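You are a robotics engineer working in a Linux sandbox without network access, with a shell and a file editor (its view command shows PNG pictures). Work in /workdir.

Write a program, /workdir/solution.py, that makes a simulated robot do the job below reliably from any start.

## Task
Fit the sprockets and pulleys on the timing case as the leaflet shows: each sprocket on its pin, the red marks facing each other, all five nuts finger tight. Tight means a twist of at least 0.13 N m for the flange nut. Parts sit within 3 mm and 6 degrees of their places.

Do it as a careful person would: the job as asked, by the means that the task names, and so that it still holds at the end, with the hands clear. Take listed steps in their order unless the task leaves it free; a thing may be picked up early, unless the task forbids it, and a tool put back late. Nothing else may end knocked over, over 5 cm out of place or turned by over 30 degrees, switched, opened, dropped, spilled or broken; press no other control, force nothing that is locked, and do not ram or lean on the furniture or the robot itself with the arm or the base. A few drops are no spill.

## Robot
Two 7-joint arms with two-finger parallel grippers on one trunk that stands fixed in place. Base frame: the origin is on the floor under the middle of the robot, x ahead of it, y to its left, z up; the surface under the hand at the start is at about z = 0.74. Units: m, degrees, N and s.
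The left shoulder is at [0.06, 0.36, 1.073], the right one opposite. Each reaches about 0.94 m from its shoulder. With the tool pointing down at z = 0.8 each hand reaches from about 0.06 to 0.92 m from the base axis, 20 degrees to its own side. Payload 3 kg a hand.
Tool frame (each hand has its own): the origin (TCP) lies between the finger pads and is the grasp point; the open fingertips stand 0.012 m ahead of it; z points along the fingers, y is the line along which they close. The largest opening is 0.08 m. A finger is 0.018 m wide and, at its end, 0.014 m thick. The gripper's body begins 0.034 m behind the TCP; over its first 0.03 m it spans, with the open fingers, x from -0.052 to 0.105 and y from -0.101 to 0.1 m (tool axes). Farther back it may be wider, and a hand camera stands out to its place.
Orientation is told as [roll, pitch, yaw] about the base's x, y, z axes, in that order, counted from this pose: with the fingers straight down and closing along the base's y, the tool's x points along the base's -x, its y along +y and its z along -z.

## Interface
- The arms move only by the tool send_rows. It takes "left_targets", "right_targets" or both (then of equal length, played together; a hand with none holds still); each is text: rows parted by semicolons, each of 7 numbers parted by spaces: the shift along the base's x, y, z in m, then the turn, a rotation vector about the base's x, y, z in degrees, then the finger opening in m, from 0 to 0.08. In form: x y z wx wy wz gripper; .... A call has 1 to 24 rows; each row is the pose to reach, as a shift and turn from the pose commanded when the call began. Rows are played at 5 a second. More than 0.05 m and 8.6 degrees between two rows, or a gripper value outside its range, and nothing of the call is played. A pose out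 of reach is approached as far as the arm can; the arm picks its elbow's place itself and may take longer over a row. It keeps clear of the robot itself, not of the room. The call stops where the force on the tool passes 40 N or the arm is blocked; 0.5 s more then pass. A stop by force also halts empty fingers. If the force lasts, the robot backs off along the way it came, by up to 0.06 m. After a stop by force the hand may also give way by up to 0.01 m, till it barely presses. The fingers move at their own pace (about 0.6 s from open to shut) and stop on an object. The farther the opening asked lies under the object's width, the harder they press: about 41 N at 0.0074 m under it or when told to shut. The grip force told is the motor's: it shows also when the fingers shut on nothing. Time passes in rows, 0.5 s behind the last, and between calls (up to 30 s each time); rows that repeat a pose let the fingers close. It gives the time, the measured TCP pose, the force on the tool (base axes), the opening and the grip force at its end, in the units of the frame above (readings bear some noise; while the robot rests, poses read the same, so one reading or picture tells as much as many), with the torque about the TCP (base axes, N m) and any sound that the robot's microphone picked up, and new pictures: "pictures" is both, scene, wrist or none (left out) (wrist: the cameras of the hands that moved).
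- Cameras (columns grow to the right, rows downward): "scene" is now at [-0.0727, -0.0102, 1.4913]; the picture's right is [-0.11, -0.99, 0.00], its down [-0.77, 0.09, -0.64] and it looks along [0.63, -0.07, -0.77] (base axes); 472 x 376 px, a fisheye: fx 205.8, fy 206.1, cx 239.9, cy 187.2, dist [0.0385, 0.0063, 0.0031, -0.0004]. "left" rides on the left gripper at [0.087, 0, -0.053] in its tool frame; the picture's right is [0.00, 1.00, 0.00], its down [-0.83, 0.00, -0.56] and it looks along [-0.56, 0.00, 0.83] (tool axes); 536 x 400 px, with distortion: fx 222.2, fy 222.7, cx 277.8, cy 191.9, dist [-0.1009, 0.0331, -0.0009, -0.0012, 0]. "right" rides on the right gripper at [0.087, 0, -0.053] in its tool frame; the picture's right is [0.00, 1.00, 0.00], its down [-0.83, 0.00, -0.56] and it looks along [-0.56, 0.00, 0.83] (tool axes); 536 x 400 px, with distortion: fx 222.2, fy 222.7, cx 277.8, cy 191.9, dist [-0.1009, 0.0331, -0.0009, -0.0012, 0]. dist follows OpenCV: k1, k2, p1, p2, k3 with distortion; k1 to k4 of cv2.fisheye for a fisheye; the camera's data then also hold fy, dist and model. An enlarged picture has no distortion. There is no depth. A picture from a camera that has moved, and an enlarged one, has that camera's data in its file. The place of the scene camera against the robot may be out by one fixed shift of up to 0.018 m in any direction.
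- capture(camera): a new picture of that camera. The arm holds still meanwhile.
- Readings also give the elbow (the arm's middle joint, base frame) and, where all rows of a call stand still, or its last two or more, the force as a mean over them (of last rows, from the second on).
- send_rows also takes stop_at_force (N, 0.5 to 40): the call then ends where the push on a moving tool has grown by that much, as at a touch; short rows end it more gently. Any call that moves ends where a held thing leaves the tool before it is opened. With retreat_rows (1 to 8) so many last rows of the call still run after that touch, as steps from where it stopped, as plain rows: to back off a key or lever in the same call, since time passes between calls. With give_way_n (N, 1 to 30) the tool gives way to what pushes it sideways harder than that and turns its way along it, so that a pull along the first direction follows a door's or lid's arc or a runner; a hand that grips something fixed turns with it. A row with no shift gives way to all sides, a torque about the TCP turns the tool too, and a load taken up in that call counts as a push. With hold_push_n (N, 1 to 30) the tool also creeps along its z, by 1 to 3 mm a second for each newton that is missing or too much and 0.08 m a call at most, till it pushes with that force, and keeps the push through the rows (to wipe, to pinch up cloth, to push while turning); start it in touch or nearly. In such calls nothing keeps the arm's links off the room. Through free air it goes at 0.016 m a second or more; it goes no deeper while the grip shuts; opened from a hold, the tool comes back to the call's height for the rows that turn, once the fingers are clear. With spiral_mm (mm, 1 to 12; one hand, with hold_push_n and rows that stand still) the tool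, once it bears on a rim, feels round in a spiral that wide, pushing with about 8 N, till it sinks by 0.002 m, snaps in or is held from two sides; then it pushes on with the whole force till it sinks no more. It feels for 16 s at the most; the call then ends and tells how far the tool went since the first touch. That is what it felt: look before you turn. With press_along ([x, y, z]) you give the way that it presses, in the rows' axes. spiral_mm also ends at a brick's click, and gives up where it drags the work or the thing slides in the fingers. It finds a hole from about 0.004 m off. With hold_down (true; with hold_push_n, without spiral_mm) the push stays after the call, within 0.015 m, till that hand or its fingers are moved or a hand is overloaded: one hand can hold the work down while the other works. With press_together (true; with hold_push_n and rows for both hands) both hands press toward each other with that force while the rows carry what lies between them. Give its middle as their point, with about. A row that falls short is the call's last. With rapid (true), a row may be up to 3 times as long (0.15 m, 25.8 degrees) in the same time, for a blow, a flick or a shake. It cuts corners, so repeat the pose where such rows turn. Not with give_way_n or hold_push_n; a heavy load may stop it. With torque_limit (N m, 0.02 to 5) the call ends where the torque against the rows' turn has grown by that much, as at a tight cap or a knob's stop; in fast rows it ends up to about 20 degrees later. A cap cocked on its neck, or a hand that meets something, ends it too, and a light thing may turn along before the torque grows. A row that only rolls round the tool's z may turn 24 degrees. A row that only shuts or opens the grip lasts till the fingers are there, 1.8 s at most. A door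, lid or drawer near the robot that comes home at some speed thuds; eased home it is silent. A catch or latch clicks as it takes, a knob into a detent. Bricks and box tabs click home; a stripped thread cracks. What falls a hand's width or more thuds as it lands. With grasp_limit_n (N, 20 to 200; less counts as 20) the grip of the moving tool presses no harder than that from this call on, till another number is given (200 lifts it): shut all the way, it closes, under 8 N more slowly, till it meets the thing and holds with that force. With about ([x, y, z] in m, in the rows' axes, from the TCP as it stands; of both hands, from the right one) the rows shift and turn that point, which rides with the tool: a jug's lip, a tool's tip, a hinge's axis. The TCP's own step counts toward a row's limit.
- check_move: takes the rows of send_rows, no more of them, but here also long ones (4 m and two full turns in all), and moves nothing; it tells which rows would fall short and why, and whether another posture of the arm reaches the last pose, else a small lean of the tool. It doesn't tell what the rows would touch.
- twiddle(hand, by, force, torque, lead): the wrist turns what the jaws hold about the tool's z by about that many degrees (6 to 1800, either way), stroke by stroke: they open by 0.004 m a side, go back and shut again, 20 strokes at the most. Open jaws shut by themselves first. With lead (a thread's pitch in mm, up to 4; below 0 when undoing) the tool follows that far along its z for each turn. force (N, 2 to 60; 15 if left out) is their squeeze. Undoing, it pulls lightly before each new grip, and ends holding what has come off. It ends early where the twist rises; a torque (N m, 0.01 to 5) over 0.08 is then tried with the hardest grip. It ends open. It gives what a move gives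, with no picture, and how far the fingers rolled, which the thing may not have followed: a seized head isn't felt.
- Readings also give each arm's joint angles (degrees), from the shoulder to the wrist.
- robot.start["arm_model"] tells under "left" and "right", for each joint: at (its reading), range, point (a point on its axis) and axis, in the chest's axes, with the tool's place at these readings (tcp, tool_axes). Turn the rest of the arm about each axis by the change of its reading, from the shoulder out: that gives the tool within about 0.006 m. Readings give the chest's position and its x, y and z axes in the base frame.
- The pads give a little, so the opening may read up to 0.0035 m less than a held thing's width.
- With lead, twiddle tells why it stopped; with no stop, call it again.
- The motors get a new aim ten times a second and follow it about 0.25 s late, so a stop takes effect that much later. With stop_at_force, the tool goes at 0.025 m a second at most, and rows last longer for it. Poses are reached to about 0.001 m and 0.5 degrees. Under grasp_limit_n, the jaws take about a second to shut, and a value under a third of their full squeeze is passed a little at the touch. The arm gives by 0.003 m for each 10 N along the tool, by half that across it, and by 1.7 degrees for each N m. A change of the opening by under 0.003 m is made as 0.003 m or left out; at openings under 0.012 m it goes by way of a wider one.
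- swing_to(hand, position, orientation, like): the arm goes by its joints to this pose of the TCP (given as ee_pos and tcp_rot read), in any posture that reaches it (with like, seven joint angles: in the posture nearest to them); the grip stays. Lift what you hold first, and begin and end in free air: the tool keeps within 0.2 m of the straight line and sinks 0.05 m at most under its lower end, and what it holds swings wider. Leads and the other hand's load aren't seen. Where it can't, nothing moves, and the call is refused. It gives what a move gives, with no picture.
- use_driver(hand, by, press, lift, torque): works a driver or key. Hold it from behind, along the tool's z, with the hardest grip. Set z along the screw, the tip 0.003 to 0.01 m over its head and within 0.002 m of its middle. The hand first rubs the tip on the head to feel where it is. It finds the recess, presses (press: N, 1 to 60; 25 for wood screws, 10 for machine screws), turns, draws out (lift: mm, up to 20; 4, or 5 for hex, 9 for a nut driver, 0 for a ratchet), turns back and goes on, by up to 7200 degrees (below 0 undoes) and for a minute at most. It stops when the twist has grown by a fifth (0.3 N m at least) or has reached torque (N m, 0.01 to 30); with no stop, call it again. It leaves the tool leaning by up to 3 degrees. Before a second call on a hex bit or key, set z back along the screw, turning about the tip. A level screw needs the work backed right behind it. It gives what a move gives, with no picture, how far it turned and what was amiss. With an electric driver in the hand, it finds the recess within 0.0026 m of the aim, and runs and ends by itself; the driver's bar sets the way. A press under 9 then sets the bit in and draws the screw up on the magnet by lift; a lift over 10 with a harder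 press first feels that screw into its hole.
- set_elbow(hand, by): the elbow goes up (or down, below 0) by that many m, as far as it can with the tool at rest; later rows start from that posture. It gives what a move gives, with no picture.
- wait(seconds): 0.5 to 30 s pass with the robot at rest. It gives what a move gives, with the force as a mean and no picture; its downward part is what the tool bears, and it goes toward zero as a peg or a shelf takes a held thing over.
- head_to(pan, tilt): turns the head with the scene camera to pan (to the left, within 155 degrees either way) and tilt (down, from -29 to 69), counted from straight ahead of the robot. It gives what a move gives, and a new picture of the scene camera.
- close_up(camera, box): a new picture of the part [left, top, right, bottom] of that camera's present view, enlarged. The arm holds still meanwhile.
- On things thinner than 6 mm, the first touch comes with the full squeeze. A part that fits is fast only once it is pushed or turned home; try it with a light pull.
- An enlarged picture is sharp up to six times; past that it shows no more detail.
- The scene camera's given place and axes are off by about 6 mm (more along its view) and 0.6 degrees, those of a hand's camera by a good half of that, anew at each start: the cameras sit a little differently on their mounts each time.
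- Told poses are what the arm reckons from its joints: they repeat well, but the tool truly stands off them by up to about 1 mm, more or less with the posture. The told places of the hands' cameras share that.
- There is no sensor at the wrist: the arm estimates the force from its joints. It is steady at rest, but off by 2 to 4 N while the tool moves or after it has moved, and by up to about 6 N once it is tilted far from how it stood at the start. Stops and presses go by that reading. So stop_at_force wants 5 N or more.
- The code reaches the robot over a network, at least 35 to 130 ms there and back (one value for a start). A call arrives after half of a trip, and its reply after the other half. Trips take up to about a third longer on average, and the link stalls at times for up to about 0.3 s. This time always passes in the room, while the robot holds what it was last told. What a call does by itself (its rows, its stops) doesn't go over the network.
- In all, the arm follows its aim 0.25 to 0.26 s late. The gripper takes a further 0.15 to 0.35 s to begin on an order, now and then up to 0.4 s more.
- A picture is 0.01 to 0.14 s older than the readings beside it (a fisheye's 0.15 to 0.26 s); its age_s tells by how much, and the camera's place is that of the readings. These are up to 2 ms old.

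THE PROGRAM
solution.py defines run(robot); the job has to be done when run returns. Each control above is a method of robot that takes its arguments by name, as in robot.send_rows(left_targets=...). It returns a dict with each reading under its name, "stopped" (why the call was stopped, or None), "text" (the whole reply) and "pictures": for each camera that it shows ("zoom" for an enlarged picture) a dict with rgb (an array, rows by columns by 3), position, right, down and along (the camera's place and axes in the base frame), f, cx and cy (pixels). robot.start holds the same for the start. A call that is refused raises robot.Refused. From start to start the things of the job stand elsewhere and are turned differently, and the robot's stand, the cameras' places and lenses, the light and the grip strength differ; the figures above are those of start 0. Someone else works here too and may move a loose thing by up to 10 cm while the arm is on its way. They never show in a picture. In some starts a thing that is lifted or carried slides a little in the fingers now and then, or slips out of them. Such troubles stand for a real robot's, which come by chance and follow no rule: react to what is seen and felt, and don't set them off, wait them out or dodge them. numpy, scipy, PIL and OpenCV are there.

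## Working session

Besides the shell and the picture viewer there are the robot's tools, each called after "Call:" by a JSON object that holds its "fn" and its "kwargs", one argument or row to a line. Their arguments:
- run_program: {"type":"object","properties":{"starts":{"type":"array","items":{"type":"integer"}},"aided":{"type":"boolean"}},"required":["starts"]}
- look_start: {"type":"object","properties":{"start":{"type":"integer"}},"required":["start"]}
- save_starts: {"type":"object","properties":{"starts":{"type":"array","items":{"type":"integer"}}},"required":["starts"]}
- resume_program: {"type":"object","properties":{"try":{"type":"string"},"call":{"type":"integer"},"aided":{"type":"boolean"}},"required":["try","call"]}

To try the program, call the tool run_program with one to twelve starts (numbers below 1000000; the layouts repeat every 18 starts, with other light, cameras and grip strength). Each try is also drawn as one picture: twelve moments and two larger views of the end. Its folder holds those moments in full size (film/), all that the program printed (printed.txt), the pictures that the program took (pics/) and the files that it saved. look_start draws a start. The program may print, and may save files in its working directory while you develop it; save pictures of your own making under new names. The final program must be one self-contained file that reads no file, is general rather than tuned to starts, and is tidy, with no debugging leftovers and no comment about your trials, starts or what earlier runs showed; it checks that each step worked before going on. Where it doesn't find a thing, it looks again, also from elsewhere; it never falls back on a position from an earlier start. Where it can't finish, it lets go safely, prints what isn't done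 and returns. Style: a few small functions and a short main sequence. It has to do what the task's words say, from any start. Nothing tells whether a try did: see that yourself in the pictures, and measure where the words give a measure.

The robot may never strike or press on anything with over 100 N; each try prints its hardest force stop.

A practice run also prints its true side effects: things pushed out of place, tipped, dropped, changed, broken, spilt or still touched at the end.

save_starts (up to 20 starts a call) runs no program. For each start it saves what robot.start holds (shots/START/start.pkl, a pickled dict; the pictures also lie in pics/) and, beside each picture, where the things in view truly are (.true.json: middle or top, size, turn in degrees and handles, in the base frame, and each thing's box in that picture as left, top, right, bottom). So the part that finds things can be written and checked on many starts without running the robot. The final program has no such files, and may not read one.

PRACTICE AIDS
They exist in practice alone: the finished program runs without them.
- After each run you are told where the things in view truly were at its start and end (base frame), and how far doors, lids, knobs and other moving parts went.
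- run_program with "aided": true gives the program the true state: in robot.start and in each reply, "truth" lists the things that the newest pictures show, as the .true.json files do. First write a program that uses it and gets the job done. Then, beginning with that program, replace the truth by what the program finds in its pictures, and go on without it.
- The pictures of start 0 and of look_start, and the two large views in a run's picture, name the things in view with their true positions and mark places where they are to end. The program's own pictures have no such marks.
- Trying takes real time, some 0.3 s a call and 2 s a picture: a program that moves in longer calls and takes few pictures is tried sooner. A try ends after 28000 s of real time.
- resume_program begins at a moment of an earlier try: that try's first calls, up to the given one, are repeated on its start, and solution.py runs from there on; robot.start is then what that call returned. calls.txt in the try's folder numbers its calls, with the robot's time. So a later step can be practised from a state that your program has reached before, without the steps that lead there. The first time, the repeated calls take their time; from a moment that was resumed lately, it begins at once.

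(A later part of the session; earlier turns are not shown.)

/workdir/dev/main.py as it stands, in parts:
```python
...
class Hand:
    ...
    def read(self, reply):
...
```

View /workdir/pics/t.png

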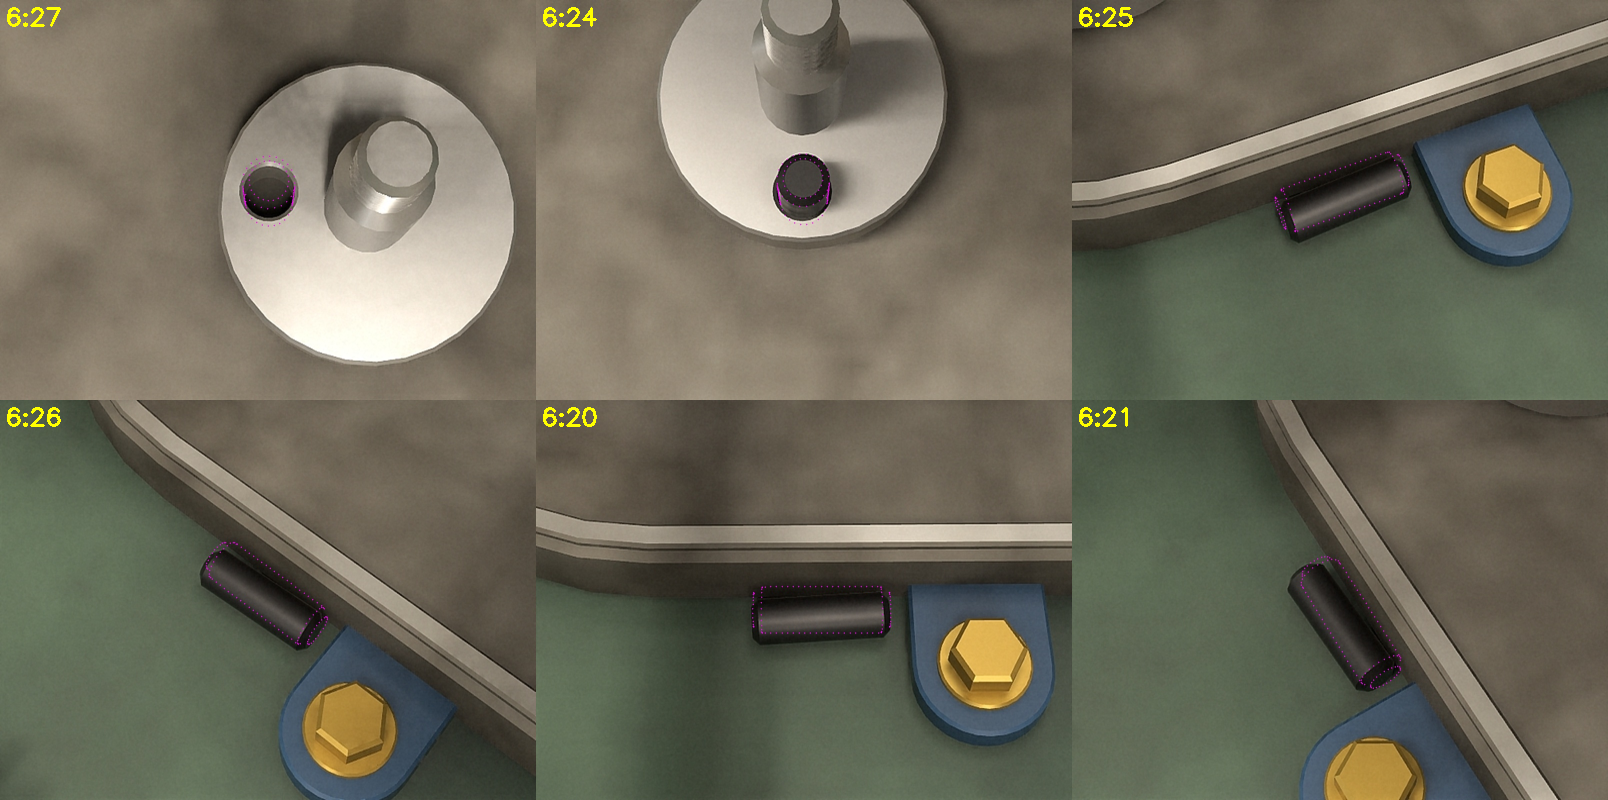

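```bash
cd /workdir; c() { sed 's/^ *//; s/  */ /g; s/ tall \[.*//; s/np.float64//g' | cut -c1-${1:-230}; }; for s in 6 11 10 1 2; do grep -A3 "twid.*1080" runs/020_start$s/log.txt | grep -v truth | tail -4 | c 200 | sed "s/{'hand.*5}//"; done; cat > dev/st.py <<'E'
import re,sys,glob,collections,numpy as np
D=collections.defaultdict(list)
for f in sys.argv[1:]:
    L=open(f).read().split('\n'); last=None
    for i,l in enumerate(L):
        m=re.search(r'seen (\S+) (.{5}) (\d+) .*share (\S+) (\{.*\})',l)
        if m: last=m
        if 'LOCATE' in l and last:
            k='seat' if 'IS_HOME' in L[i+1] else 'loose' if 'True' in l else 'NEG'
            D[k,last[2]].append((float(last[4]),',' in last[1]))
        m=re.search(r'IS_HOME \S+ \[(.*)\]',l)
        if m: D['dz',last[2]].append((float(m[1].split()[2]),0)); D['dyaw',last[2]].append(((float(m[1].split()[3])+180)%360-180,0))
        m=re.search(r'\] T (\S+) g',l)
        if m and 'twid' not in l and abs(float(re.search(r'\[ *\S+ +\S+ +(\S+) *\]',l)[1])-865)<3: D['T','air'].append((float(m[1]),0))
for k in sorted(D):
    v=np.array(D[k],float)
    if k[0]!='dyaw' or k[1] in('cam s','crank'): print(k,len(v),'min/5%%/med/95%%/max %s'%np.round(np.percentile(v[:,0],[0,5,50,95,100]),2),'two views %d'%v[:,1].sum())
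E
python3 dev/st.py runs/020_start*/log.txt
```

```text
796.0 987 c350 twid r 1 [725.7 -67. 811. ] [0.5, -0.5, -90.9] F [0.0, -0.4, 2.7] T 0.14 g26.2  ['fingers rolled: 900.0', 'strokes:
830.3 1018 c351 twid r 1 [725.6 -67.5 810.1] [-0.5, 0.1, 75.5] F [-0.3, -0.2, 1.4] T -0.27 g27.0  STOP the twist at the wrist rose
831.7 1019 c352 send r 2 [725.6 -67.5 810. ] [-0.5, 0.1, 75.9] F [-0.5, 0.2, 1.4] T -0.11 g17.0 
832.6 1020 c353 send r 2 [725.7 -67.4 810.1] [0.0, 0.2, 73.8] F [0.2, 0.6, 1.7] T 0.24 g17.0 
722.3 885 c336 twid r 1 [676.2 32.6 815. ] [-0.5, -0.8, -81.5] F [0.9, 1.2, 2.5] T 0.01 g26.1  ['fingers rolled: 900.0', 'strokes:
756.6 925 c337 twid r 1 [676.3 33.1 813.6] [0.1, 0.8, 84.1] F [-0.8, 0.3, 1.3] T -0.02 g26.5  STOP the twist at the wrist rose to 
757.9 927 c338 send r 2 [676.3 33.1 813.6] [0.1, 0.7, 84.4] F [-0.7, 0.0, 1.5] T 0.14 g16.8 
758.9 928 c339 send r 2 [676.3 33.2 813.6] [0.1, 0.7, 82.1] F [-0.5, -0.1, 1.3] T 0.35 g16.8 
785.1 958 c362 twid r 1 [725.2 33.9 810.6] [-0.3, -0.6, -81.3] F [-1.4, -0.1, 3.7] T 0.1 g26.5  ['fingers rolled: 910.0', 'strokes
843.4 1010 c363 twid r 1 [724.8 33.6 809.6] [0.1, -0.2, -174.9] F [-1.9, -0.1, 1.6] T 0.11 g26.8  STOP the twist at the wrist rose
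844.7 1012 c364 send r 2 [724.8 33.6 809.7] [0.1, -0.2, -174.9] F [-2.0, -0.1, 1.6] T 0.12 g18.7 
845.7 1013 c365 send r 2 [724.7 33.7 809.7] [0.1, -0.2, -177.7] F [-0.8, 2.3, 2.5] T 0.24 g18.7 
764.4 948 c336 twid r 1 [675.9 -66.9 812. ] [-0.8, -0.7, -101.9] F [-0.6, -1.5, -1.8] T -0.04 g26.3  ['fingers rolled: 900.0', 'st
798.2 982 c337 twid r 1 [676. -67.2 810.3] [0.5, 0.7, 76.3] F [0.9, 0.2, -0.9] T -0.07 g26.8  STOP the twist at the wrist rose to 
799.4 983 c338 send r 2 [675.9 -67.2 810.3] [0.5, 0.7, 76.6] F [0.9, 0.3, -0.9] T 0.12 g16.6 
800.5 984 c339 send r 2 [675.9 -67.1 810.3] [0.1, 0.5, 74.7] F [0.7, -0.3, -0.9] T 0.44 g16.9 
773.5 908 c365 twid r 1 [675.8 -16.7 812.2] [-0.3, -0.9, -91.8] F [1.6, 0.2, 1.0] T -0.07 g26.4  ['fingers rolled: 900.0', 'stroke
821.5 956 c366 twid r 1 [675.5 -16.5 811. ] [-0.2, 0.4, 28.6] F [0.9, 0.1, 0.5] T -0.05 g26.7  STOP the twist at the wrist rose to
822.7 958 c367 send r 2 [675.5 -16.5 811. ] [-0.2, 0.4, 28.8] F [1.0, 0.0, 0.5] T 0.02 g16.5 
823.6 959 c368 send r 2 [675.4 -16.5 811. ] [-0.2, 0.5, 26.4] F [1.6, 0.2, 0.5] T 0.4 g16.8 
('NEG', 'cam s') 3 min/5%/med/95%/max [0.13 0.13 0.14 0.15 0.15] two views 3
('NEG', 'flang') 1 min/5%/med/95%/max [0.18 0.18 0.18 0.18 0.18] two views 1
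('T', 'air') 612 min/5%/med/95%/max [-0.29 -0.19 -0.02  0.18  0.31] two views 0
('dyaw', 'cam s') 12 min/5%/med/95%/max [-3.27 -1.06  1.69  3.28  3.78] two views 0
('dyaw', 'crank') 6 min/5%/med/95%/max [-3.   -2.93 -1.08  1.3   1.63] two views 0
('dz', 'belt ') 6 min/5%/med/95%/max [-0.02 -0.01  0.42  0.83  0.91] two views 0
('dz', 'cam s') 12 min/5%/med/95%/max [-1.03 -0.86 -0.49 -0.29 -0.26] two views 0
('dz', 'crank') 6 min/5%/med/95%/max [-0.54 -0.4   0.13  0.58  0.68] two views 0
('dz', 'drive') 12 min/5%/med/95%/max [-0.89 -0.88  0.19  0.63  0.69] two views 0
('dz', 'flang') 25 min/5%/med/95%/max [ 0.08  0.3   9.27 10.13 10.49] two views 0
('dz', 'idler') 5 min/5%/med/95%/max [-0.19 -0.06  0.46  0.97  1.07] two views 0
('dz', 'sproc') 12 min/5%/med/95%/max [-0.31 -0.29  0.03  0.51  0.67] two views 0
('dz', 'tensi') 5 min/5%/med/95%/max [0.15 0.21 0.46 0.77 0.81] two views 0
('loose', 'belt ') 6 min/5%/med/95%/max [0.74 0.74 0.78 0.81 0.82] two views 0
('loose', 'cam s') 17 min/5%/med/95%/max [0.76 0.78 0.83 0.87 0.88] two views 0
('loose', 'crank') 8 min/5%/med/95%/max [0.69 0.71 0.84 0.88 0.89] two views 0
('loose', 'drive') 16 min/5%/med/95%/max [0.39 0.47 0.82 0.89 0.91] two views 2
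('loose', 'flang') 36 min/5%/med/95%/max [0.52 0.54 0.64 0.75 0.85] two views 3
('loose', 'idler') 5 min/5%/med/95%/max [0.72 0.72 0.79 0.85 0.86] two views 0
('loose', 'sproc') 12 min/5%/med/95%/max [0.73 0.73 0.84 0.89 0.9 ] two views 0
('loose', 'tensi') 6 min/5%/med/95%/max [0.7  0.71 0.76 0.86 0.87] two views 0
('seat', 'belt ') 6 min/5%/med/95%/max [0.71 0.72 0.76 0.78 0.78] two views 0
('seat', 'cam s') 12 min/5%/med/95%/max [0.77 0.78 0.84 0.89 0.9 ] two views 0
('seat', 'crank') 6 min/5%/med/95%/max [0.55 0.57 0.76 0.8  0.8 ] two views 0
('seat', 'drive') 12 min/5%/med/95%/max [0.62 0.62 0.81 0.83 0.84] two views 1
('seat', 'flang') 25 min/5%/med/95%/max [0.55 0.55 0.62 0.68 0.71] two views 0
('seat', 'idler') 5 min/5%/med/95%/max [0.75 0.75 0.8  0.85 0.85] two views 0
('seat', 'sproc') 12 min/5%/med/95%/max [0.69 0.69 0.73 0.75 0.76] two views 0
('seat', 'tensi') 5 min/5%/med/95%/max [0.74 0.74 0.78 0.79 0.79] two views 0
```

```bash
cd /workdir/dev; wc -l main.py; sed -n 1,420p main.py
```

```text
1155 main.py
"""Fit the pins, sprockets, washers, guide, pulleys and nuts on the timing case.

Lengths are in mm and angles in degrees. A pose is [x, y, z, yaw, tilt]: a part's pose is that of
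the middle of its underside, a hand's that of its TCP (tilt 0: fingers straight down).
"""
from collections import namedtuple
from contextlib import suppress
from functools import cached_property
from itertools import product

import cv2
import numpy as np
from scipy.optimize import least_squares
from scipy.spatial.transform import Rotation

# ------------------------------------------------------------------ the parts and their places

# A turned body: profile is [(radius, height), ...]; a hollow one is cut out of those before it.
Solid = namedtuple('Solid', 'profile x y hollow hexagon drawn', defaults=(0, 0, False, False, True))
# The fingers close on this width when the hand is turned against the part by turn, or whole periods more.
Side = namedtuple('Side', 'width turn period', defaults=(0, 10))
# sides, tips: where to grip, and how high the fingertips stand over the underside; the usual ones first.
# key: the solid that shows how the part is turned. look: its rings seen from above, at the height level.
# lie: the pose of its solids against the spot that it stands on.
Kind = namedtuple('Kind', 'name radius height sides tips solids key level look lie', defaults=[(0, 0, 0, 0, 0)])
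Seat = namedtuple('Seat', 'kind where pose entry')
Part = namedtuple('Part', 'kind pose')


def bore(radius, height, chamfer, x=0):
    wide = radius + chamfer
    return Solid([(radius, 0), (radius, height - chamfer), (wide, height)], x, hollow=True)


def disc(radius, bottom, top, chamfer):
    return Solid([(radius, bottom), (radius, top - chamfer), (radius - chamfer, top)])


def pulley(name, colour):
    solids = [disc(28, 1.5, 24.5, 0.6), Solid([(19, 23.3), (19, 24.5)], hollow=True), disc(12, 0, 26, 0.5),
              bore(7.2, 26, 1)]
    look = [(colour, 13, 18, .6), ('round', 11.4, 12.6, .2), ('round', 18.4, 19.6, .2), (colour, 22, 27, -.6)]
    return Kind(name, 28, 26, [Side(56)], (12,), solids, None, 24, look)


PIN = Kind('drive pin', 4, 24, [Side(8)], (13.5, 9), [Solid([(4, 1.5), (4, 22.5), (3, 24)])], None, 9,
           [('speck', 0, 5, 1.3), ('wood', 5, 12, -1.5)])
CAM = Kind('cam sprocket', 52, 30, [Side(46)], (15.5,),
           [Solid([(50, 0), (50, 21.5)], drawn=False), Solid([(45.3, 13), (45.3, 21.5)], hollow=True),
            disc(23, 13, 30, 0.6), bore(7.2, 30, 0.5), bore(4.35, 30, 0, x=16)], -1, 21.5,
           [('round', 44.7, 45.9, .5), ('edge', 48, 52, .35), ('grey', 0, 45, .2), ('edge', 56, 60, -.3)])
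WASHER = Kind('sprocket washer', 18, 5, [Side(36)], (-1,), [disc(18, 0.5, 5, 0.6), bore(5.4, 5, 0.8)], None, 19,
              [('round', 17, 18.5, .6), ('round', 5, 6.5, .25), ('grey', 8, 16, .2), ('edge', 9, 15, -.4),
               ('light', 8, 16, -.2)])
CRANK = Kind('crank sprocket', 26, 26, [Side(52)], (12,),
             [Solid([(24.5, 0), (24.5, 26)], drawn=False), bore(7.2, 26, 0.5), bore(3.3, 26, 0, x=15.5)], -1, 26,
             [('round', 6.6, 7.8, .3), ('edge', 23, 26, .45), ('grey', 9, 22, .2), ('edge', 10, 20, -.3),
              ('light', 0, 6, -.15), ('light', 10, 20, .15)])
GUIDE = Kind('belt guide', 28, 4, [Side(56)], (-1,), [disc(28, 0.5, 4, 0.6), bore(5.4, 4, 0.9)], None, 18,
             [('gold', 8, 26, .6), ('round', 27, 28.5, .4)])
TENSIONER = pulley('tensioner pulley', 'blue')
IDLER = pulley('idler pulley', 'orange')
NUT = Kind('flange nut', 11, 13, [Side(17, 30, 60), Side(17)], (4.5, 7.5),
           [Solid([(11, 0), (11, 2.4)]), Solid([(8, 2.4), (8, 12.6)], hexagon=True), bore(5.2, 12.6, 0.6)], 1, 9,
           [('gold', 6, 10, 1), ('gold', 15, 19, -1)])
KINDS, DISCS = (CAM, IDLER, TENSIONER, GUIDE, WASHER, CRANK, NUT, PIN), (WASHER, GUIDE)

LYING_PIN, LYING_NUT, UPTURNED_NUT = FALLEN = (
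    PIN._replace(radius=12, height=8, sides=[Side(8, 0, 180), Side(24, 90, 180)], tips=(0.8,),
                 solids=[Solid([(3, 0), (4, 1.5), (4, 22.5), (3, 24)])], lie=(-12, 0, 4, 0, 90)),
    NUT._replace(radius=12, height=22, sides=[Side(21, 0, 180)], tips=(2.5,), key=None, lie=(-1, 0, 11.2, 0, 106)),
    NUT._replace(sides=[Side(22)], tips=(3,), lie=(0, 0, 12.6, 0, 180)))

# The case's frame: on the table between the two cam studs, with y pointing away from the crank.
PLATE, RIM, HUB, REST = 16, 20, 28, 14
Stud = namedtuple('Stud', 'name x y hub shank tip rim')
FAR, NEAR, CRANK_STUD, TENSIONER_STUD, IDLER_STUD = STUDS = (
    Stud('far cam', 57, 0, 24, 55, 73, 60), Stud('near cam', -57, 0, 24, 55, 73, 60),
    Stud('crank', 0, -225, 22, 51, 68, 42), Stud('tensioner', -66, -117, 14, 51, 64, 38),
    Stud('idler', 66, -130, 14, 51, 64, 38))
BOLTS = ((0, 74), (0, -282), (126, -81), (-128, -81))
CASE = [solid._replace(x=s.x, y=s.y) for s in STUDS for solid in (
    disc(s.hub, PLATE, HUB, 0.6),
    Solid([(7, HUB), (7, s.shank), (4.9, s.shank + 3), (4.9, s.tip - 1.8), (4, s.tip)]))]
CASE += [Solid([(4.15, PLATE), (4.15, HUB - 0.6), (4.75, HUB)], x, hollow=True) for x in (41, -41)]


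def on_stud(kind, stud, height, yaw=0):
    return Seat(kind, stud.name, (stud.x, stud.y, height, yaw, 0), stud.tip)


SEATS = (Seat(PIN, FAR.name, (41, 0, PLATE, 0, 0), HUB), Seat(PIN, NEAR.name, (-41, 0, PLATE, 180, 0), HUB),
         on_stud(CAM, FAR, HUB, 180), on_stud(CAM, NEAR, HUB, 0),
         on_stud(WASHER, FAR, 58), on_stud(WASHER, NEAR, 58),
         on_stud(CRANK, CRANK_STUD, HUB, -90), on_stud(GUIDE, CRANK_STUD, 54),
         on_stud(TENSIONER, TENSIONER_STUD, HUB), on_stud(IDLER, IDLER_STUD, HUB),
         on_stud(NUT, FAR, 63), on_stud(NUT, NEAR, 63), on_stud(NUT, CRANK_STUD, 58),
         on_stud(NUT, TENSIONER_STUD, 54), on_stud(NUT, IDLER_STUD, 54))

TABLE = 740                  # rough height of the table; the cameras measure it
TRAVEL, OVERVIEW = 865, 1090  # heights of the TCP that clear the studs, and everything
TALL, LEAFLET_LEAN = 275, 0.26
PITCH, TWIST = 1.5, 0.3      # the nuts' thread, and the torque in N m that they get


class Trouble(Exception):
    """A step did not go as planned."""


# ------------------------------------------------------------------ geometry

FINGERS_DOWN, NOTHING = np.diag([-1., 1, -1, 1]), np.zeros((0, 3))


def rigid(rotation, position):
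    matrix = np.eye(4)
    matrix[:3, :3], matrix[:3, 3] = rotation, position
    return matrix


def frame(pose):
    return rigid(Rotation.from_euler('ZY', pose[3:5], degrees=True).as_matrix(), pose[:3])


def tool_frame(pose):
    return frame(pose) @ FINGERS_DOWN


def apply(matrix, points):
    return np.asarray(points, float) @ matrix[:3, :3].T + matrix[:3, 3]


def chain(pose, local):
    """The pose that is given as local in the level frame of pose."""
    return np.r_[apply(frame([*pose[:4], 0]), local[:3]), pose[3] + local[3], local[4]]


def at_height(pose, z):
    return np.r_[pose[:2], z, pose[3:]]


def wrap(angle):
    return (angle + 180) % 360 - 180


def circle(x, y, radius, z, spacing=3):
    a = np.linspace(0, 2 * np.pi, max(8, int(6.3 * radius / spacing)), endpoint=False)
    return np.c_[x + radius * np.cos(a), y + radius * np.sin(a), np.full(len(a), z)]


def border(corners, spacing):
    """Points along a closed polygon."""
    return np.vstack([np.linspace(a, b, int(np.linalg.norm(b - a) / spacing) + 1, endpoint=False)
                      for a, b in zip(corners, np.roll(corners, -1, 0))])


def level(points, z):
    return np.c_[points, np.full(len(points), z)]


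def hull(points):
    return cv2.convexHull(np.float32(points[:, :2]))[:, 0]


def depth_in(polygon, point):
    return cv2.pointPolygonTest(polygon, (float(point[0]), float(point[1])), True)


def spread(points, count):
    """The first few of the points that lie well apart from each other."""
    chosen = []
    for point in points:
        if len(chosen) < count and all(np.hypot(*(point - other)[:2]) > 80 for other in chosen):
            chosen.append(point)
    return chosen


def swell(solid, angle):
    """How much farther than its profile a solid reaches in that direction."""
    return 1 / np.cos((angle + np.pi / 6) % (np.pi / 3) - np.pi / 6) if solid.hexagon else np.ones_like(angle)


def inside(solids, points):
    within = np.zeros(points.shape[:-1], bool)
    for s in solids:
        radii, heights = np.transpose(s.profile)
        x, y, z, skin = points[..., 0] - s.x, points[..., 1] - s.y, points[..., 2], -0.1 if s.hollow else 0.1
        here = np.hypot(x, y) < np.interp(z, heights, radii) * swell(s, np.arctan2(y, x)) - 2 * skin
        here &= (z > heights[0] + skin) & (z < heights[-1] - skin)
        within = within & ~here if s.hollow else within | here
    return within


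def outline(solids, eye):
    """Points and tangents along those edges of the solids that can be seen from eye."""
    lines = []
    for s in (s for s in solids if s.drawn):
        for radius, z in s.profile:
            a = np.linspace(0, 2 * np.pi, 6 * max(4, int(radius / 2)) + 1)
            r = radius * swell(s, a)
            lines.append(np.c_[s.x + r * np.cos(a), s.y + r * np.sin(a), np.full(len(a), z)])
        for (r0, z0), (r1, z1) in zip(s.profile, s.profile[1:]):
            if r0 == r1 and not s.hollow and not s.hexagon:
                bearing, away = np.arctan2(eye[1] - s.y, eye[0] - s.x), np.hypot(eye[1] - s.y, eye[0] - s.x)
                for a in bearing + np.arccos(min(1, r0 / away)) * np.array([-1, 1]):
                    x, y = s.x + r0 * np.cos(a), s.y + r0 * np.sin(a)
                    lines.append(np.linspace((x, y, z0), (x, y, z1), int(z1 - z0) + 1))
    points = np.vstack([(line[1:] + line[:-1]) / 2 for line in lines])
    tangents = np.vstack([np.diff(line, axis=0) for line in lines])
    rays = (eye - points) / np.linalg.norm(eye - points, axis=1, keepdims=True)
    seen = ~inside(solids, points[:, None] + rays[:, None] * np.geomspace(0.3, 60, 30)[:, None]).any(1)
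    return points[seen], tangents[seen]


# ------------------------------------------------------------------ pictures

CELL = 1.25                  # side of a pixel in the maps of the table
MAP_X, MAP_Y = np.arange(290, 1010, CELL), np.arange(-720, 660, CELL)


def ramp(value, zero, one):
    return np.clip((value - zero) / (one - zero), 0, 1).astype(np.float32)


def gradient(image, blur):
    image = cv2.GaussianBlur(16 * np.sqrt(image + 4), (0, 0), blur)
    return (cv2.Sobel(image, -1, 1, 0) + 1j * cv2.Sobel(image, -1, 0, 1)) / 8


def edge_field(slope):
    """Complex: the size (0 to 1) tells how clear an edge is, the angle is twice that of its normal."""
    energy = (slope * slope).mean(2)
    return (energy / (np.abs(energy) + 6)).astype(np.complex64)


def tint(image):
    """Redness, blueness and brightness, as logarithms."""
    red, green, blue = cv2.split(np.log(cv2.GaussianBlur(image, (0, 0), 0.8) + 6))
    return np.dstack([red - green, blue - green, green])


def ring_mean(layer, inner, outer):
    """The mean over a ring about each cell of a map; of an edge field, how well it runs along the ring."""
    n = int(outer / CELL) + 1
    y, x = np.mgrid[-n:n + 1, -n:n + 1] * CELL
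    ring = ramp(np.hypot(x, y) - inner, -.6, .6) * ramp(outer - np.hypot(x, y), -.6, .6)
    ring, twice = ring / ring.sum(), 2 * np.arctan2(y, x)
    if np.iscomplexobj(layer):
        return cv2.filter2D(layer.real, -1, ring * np.cos(twice)) + cv2.filter2D(layer.imag, -1, ring * np.sin(twice))
    return cv2.filter2D(layer, -1, ring)


def specks(light):
    """How much darker each cell is than the darkest 40 mm line through it."""
    lines = []
    for angle in np.radians(range(0, 180, 12)):
        x, y = np.round(16 * np.array([np.cos(angle), np.sin(angle)])).astype(int).tolist()
        stroke = cv2.line(np.zeros((33, 33), np.uint8), (16 - x, 16 - y), (16 + x, 16 + y), 1)
        lines.append(cv2.morphologyEx(light, cv2.MORPH_CLOSE, stroke))
    return np.min(lines, 0) - light


def map_points(cells):
    """Base x and y of map cells that are given as (column, row)."""
    return np.reshape(cells, (-1, 2))[:, ::-1] * CELL + (MAP_X[0], MAP_Y[0])


def map_cells(points):
    return np.int32(np.round((points[..., :2] - (MAP_X[0], MAP_Y[0])) / CELL))[..., ::-1]


def peaks(score, floor):
    rows, columns = np.nonzero((score >= cv2.dilate(score, np.ones((15, 15), np.uint8))) & (score > floor))
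    return sorted(zip(score[rows, columns], map(tuple, map_points(np.c_[columns, rows]))), reverse=True)


def told_camera(picture):
    axes = np.transpose([picture[axis] for axis in ('right', 'down', 'along')])
    return rigid(axes, 1000 * np.array(picture['position']))


class View:
    """An enlarged picture from a hand's camera, with the tool's place when it was taken."""

    def __init__(self, hand, picture):
        self.hand = hand
        self.image = np.asarray(picture['rgb'], np.float32)
        self.lens = np.array([[picture['f'], 0, picture['cx']], [0, picture['f'], picture['cy']], [0, 0, 1]])
        self.tool = told_camera(picture) @ np.linalg.inv(hand.told_mount)

    @property
    def camera(self):
        return self.tool @ self.hand.mount

    @cached_property
    def slope(self):
        return gradient(self.image, 1)

    @cached_property
    def edges(self):
        field = edge_field(self.slope)
        return cv2.GaussianBlur(field.real, (0, 0), 1.2) + 1j * cv2.GaussianBlur(field.imag, (0, 0), 1.2)

    def pixels(self, model, points):
        """Where points show, for a model whose frame is given in the camera's."""
        rays = apply(model, points) @ self.lens.T
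        return rays[:, :2] / np.maximum(rays[:, 2:], 1)

    def trace(self, solids, model):
        """A model's edge points within the picture, their pixels and their normals there."""
        points, tangents = outline(solids, np.linalg.inv(model)[:3, 3])
        at = self.pixels(model, points)
        along = self.pixels(model, points + 0.01 * tangents) - at
        normals = along[:, ::-1] * (-1, 1) / (np.linalg.norm(along, axis=1, keepdims=True) + 1e-12)
        shown = np.all((at > 3) & (at < np.subtract(self.image.shape[1::-1], 4)), axis=1)
        return points[shown], at[shown], normals[shown]

    def agreement(self, at, normals):
        """How well edges at these pixels (the last axis but one) match the picture's."""
        at = np.clip(np.round(at).astype(int), 0, np.subtract(self.image.shape[1::-1], 1))
        return (self.edges[at[..., 1], at[..., 0]] * (normals[:, 0] - 1j * normals[:, 1]) ** 2).real.sum(-1)

    def match(self, solids, model, window, search):
        """Pair a model's edge points with the picture's edges, after a search that many mm across and up."""
        points, at, normals = self.trace(solids, model)
        if len(points) < 10:
            return points, at, normals, np.zeros(len(points))
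        if search.any():
            spans = np.int32(search * self.lens[0, 0] / np.linalg.norm(apply(model, points.mean(0))) / 2)
            shifts = 2 * np.array(list(product(*(range(-span, span + 1) for span in spans))))
            telling = normals ** 2 @ (search > 0) > 0.25
            at = at + shifts[self.agreement(at[telling] + shifts[:, None], normals[telling]).argmax()]
        steps = np.arange(-window, window + 0.01, 0.25)
        across = np.float32(at[:, None] + normals[:, None] * steps[:, None])
        x, y = (cv2.remap(part.astype(np.float32), across[..., 0], across[..., 1], cv2.INTER_CUBIC)
                for part in (self.slope.real, self.slope.imag))
        nx, ny = normals.T[..., None, None]
        step = np.linalg.norm(x * nx + y * ny, axis=2) - np.linalg.norm(x * ny - y * nx, axis=2)
        crest = np.zeros_like(step)
        crest[:, 1:-1] = np.maximum(step[:, 1:-1], 0) * (step[:, 1:-1] >= np.maximum(step[:, 2:], step[:, :-2]))
        best = (np.sqrt(crest) * np.exp(-(steps / window) ** 2)).argmax(1)
        strength = crest[np.arange(len(best)), best]
        return points, at + normals * steps[best, None], normals, (strength > 2.5) * np.sqrt(strength / (strength + 8))

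    def from_above(self, z=TABLE):
        """The picture as a map of the plane at height z, and which cells of it are seen."""
        model = np.linalg.inv(self.camera) @ np.c_[[0, CELL, 0, 0], [CELL, 0, 0, 0], [MAP_X[0], MAP_Y[0], z, 1]]
        image, seen = (cv2.warpPerspective(layer, self.lens @ model[:3], (len(MAP_Y), len(MAP_X)),
                                           flags=cv2.INTER_LINEAR | cv2.WARP_INVERSE_MAP, borderMode=edge)
                       for layer, edge in ((self.image, cv2.BORDER_REPLICATE),
                                           (np.ones_like(self.image[..., 0]), cv2.BORDER_CONSTANT)))
        return image, seen > 0.99


class Chart:
    """A view laid flat on the table, as maps of edges and of colours; these are counted from the table's."""

    def __init__(self, view):
        image, self.seen = view.from_above()
        self.eye = view.camera[:3, 3]
        red, blue, light = cv2.split(tint(image) - view.hand.table_tint)
        field = edge_field(gradient(image, 0.7))
        layers = dict(
            seen=np.float32(1), round=field, edge=np.abs(field), light=light, pale=light + 3 * red, speck=specks(light),
            gold=ramp(blue, -.3, -.5) * ramp(red, .6, .5), blue=ramp(blue, .18, .35), orange=ramp(red, .38, .55),
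            wood=ramp(red, .18, .25), table=ramp(red, .14, .08) * ramp(abs(blue), .16, .1) * ramp(light, -1.1, -.8),
            grey=ramp(red, .02, .08) * ramp(red, .3, .22) * ramp(blue, -.03, .02) * ramp(blue, .25, .18))
        self.layers = {name: layer * self.seen for name, layer in layers.items()}

    def scale(self, z):
        """How much a plane at height z is enlarged about the spot under the camera."""
        return (self.eye[2] - TABLE) / (self.eye[2] - z)

    def ring(self, name, inner, outer, z):
        return ring_mean(self.layers[name], inner * self.scale(z), outer * self.scale(z))

    def lifted(self, xy, z):
        """The point at height z that shows at xy."""
        return self.eye + (np.r_[xy, TABLE] - self.eye) / self.scale(z)


def align(views, solids, place, guess, doubt, search=(0, 0)):
    """Adjust guess until the solids' edges lie on those in the views.

    place(values, view) gives the model's frame in the camera's; doubt tells how far off each value
    may be (0: not at all). Returns the values and the share of the edges that were found.
    """
    guess, doubt = np.array(guess, float), np.array(doubt, float)
    values, free = guess.copy(), doubt > 0

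    def misfit(trial):
        values[free] = trial
        gaps = np.concatenate([((view.pixels(place(values, view), points) - found) * normals).sum(1) * weight
                               for view, (points, found, normals, weight) in zip(views, pairs)])
        bounded = window / 3 * np.arctan(3 * gaps / window)
        return np.r_[bounded * np.sqrt(60 * len(views) / (len(gaps) + 1)), (values - guess)[free] / doubt[free]]

    for window, shift in ((6, 1), (5, 0.3), (3, 0), (2, 0), (1.5, 0)):
        pairs = [view.match(solids, place(values, view), window, shift * np.array(search)) for view in views]
        values[free] = least_squares(misfit, values[free], max_nfev=15).x
    found = np.concatenate([weight for *_, weight in pairs]) > 0
    return values, found.sum() / max(len(found), 20)


def recognise(views, guess, doubt, search):
    """Align a part that is near guess, whichever way its key is turned. Returns the share, and the part."""
    kind, pose = guess

    def place(values, view):
        return np.linalg.inv(view.camera) @ frame(values) @ frame(kind.lie)

    if kind.key is not None:
        key = kind.solids[kind.key]
        plain = [s for s in kind.solids if s is not key]
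        pose, _ = align(views, plain, place, pose, np.multiply(doubt, (1, 1, 1, 0, 1)), search)
        pose = max((pose + (0, 0, 0, turn, 0) for turn in range(0, 60 if key.hexagon else 360, 3)),
                   key=lambda p: sum(view.agreement(*view.trace([key], place(p, view))[1:]) for view in views))
        search = (0, 0)
    pose, share = align(views, kind.solids, place, pose, doubt, search)
    return share, Part(kind, pose)
```

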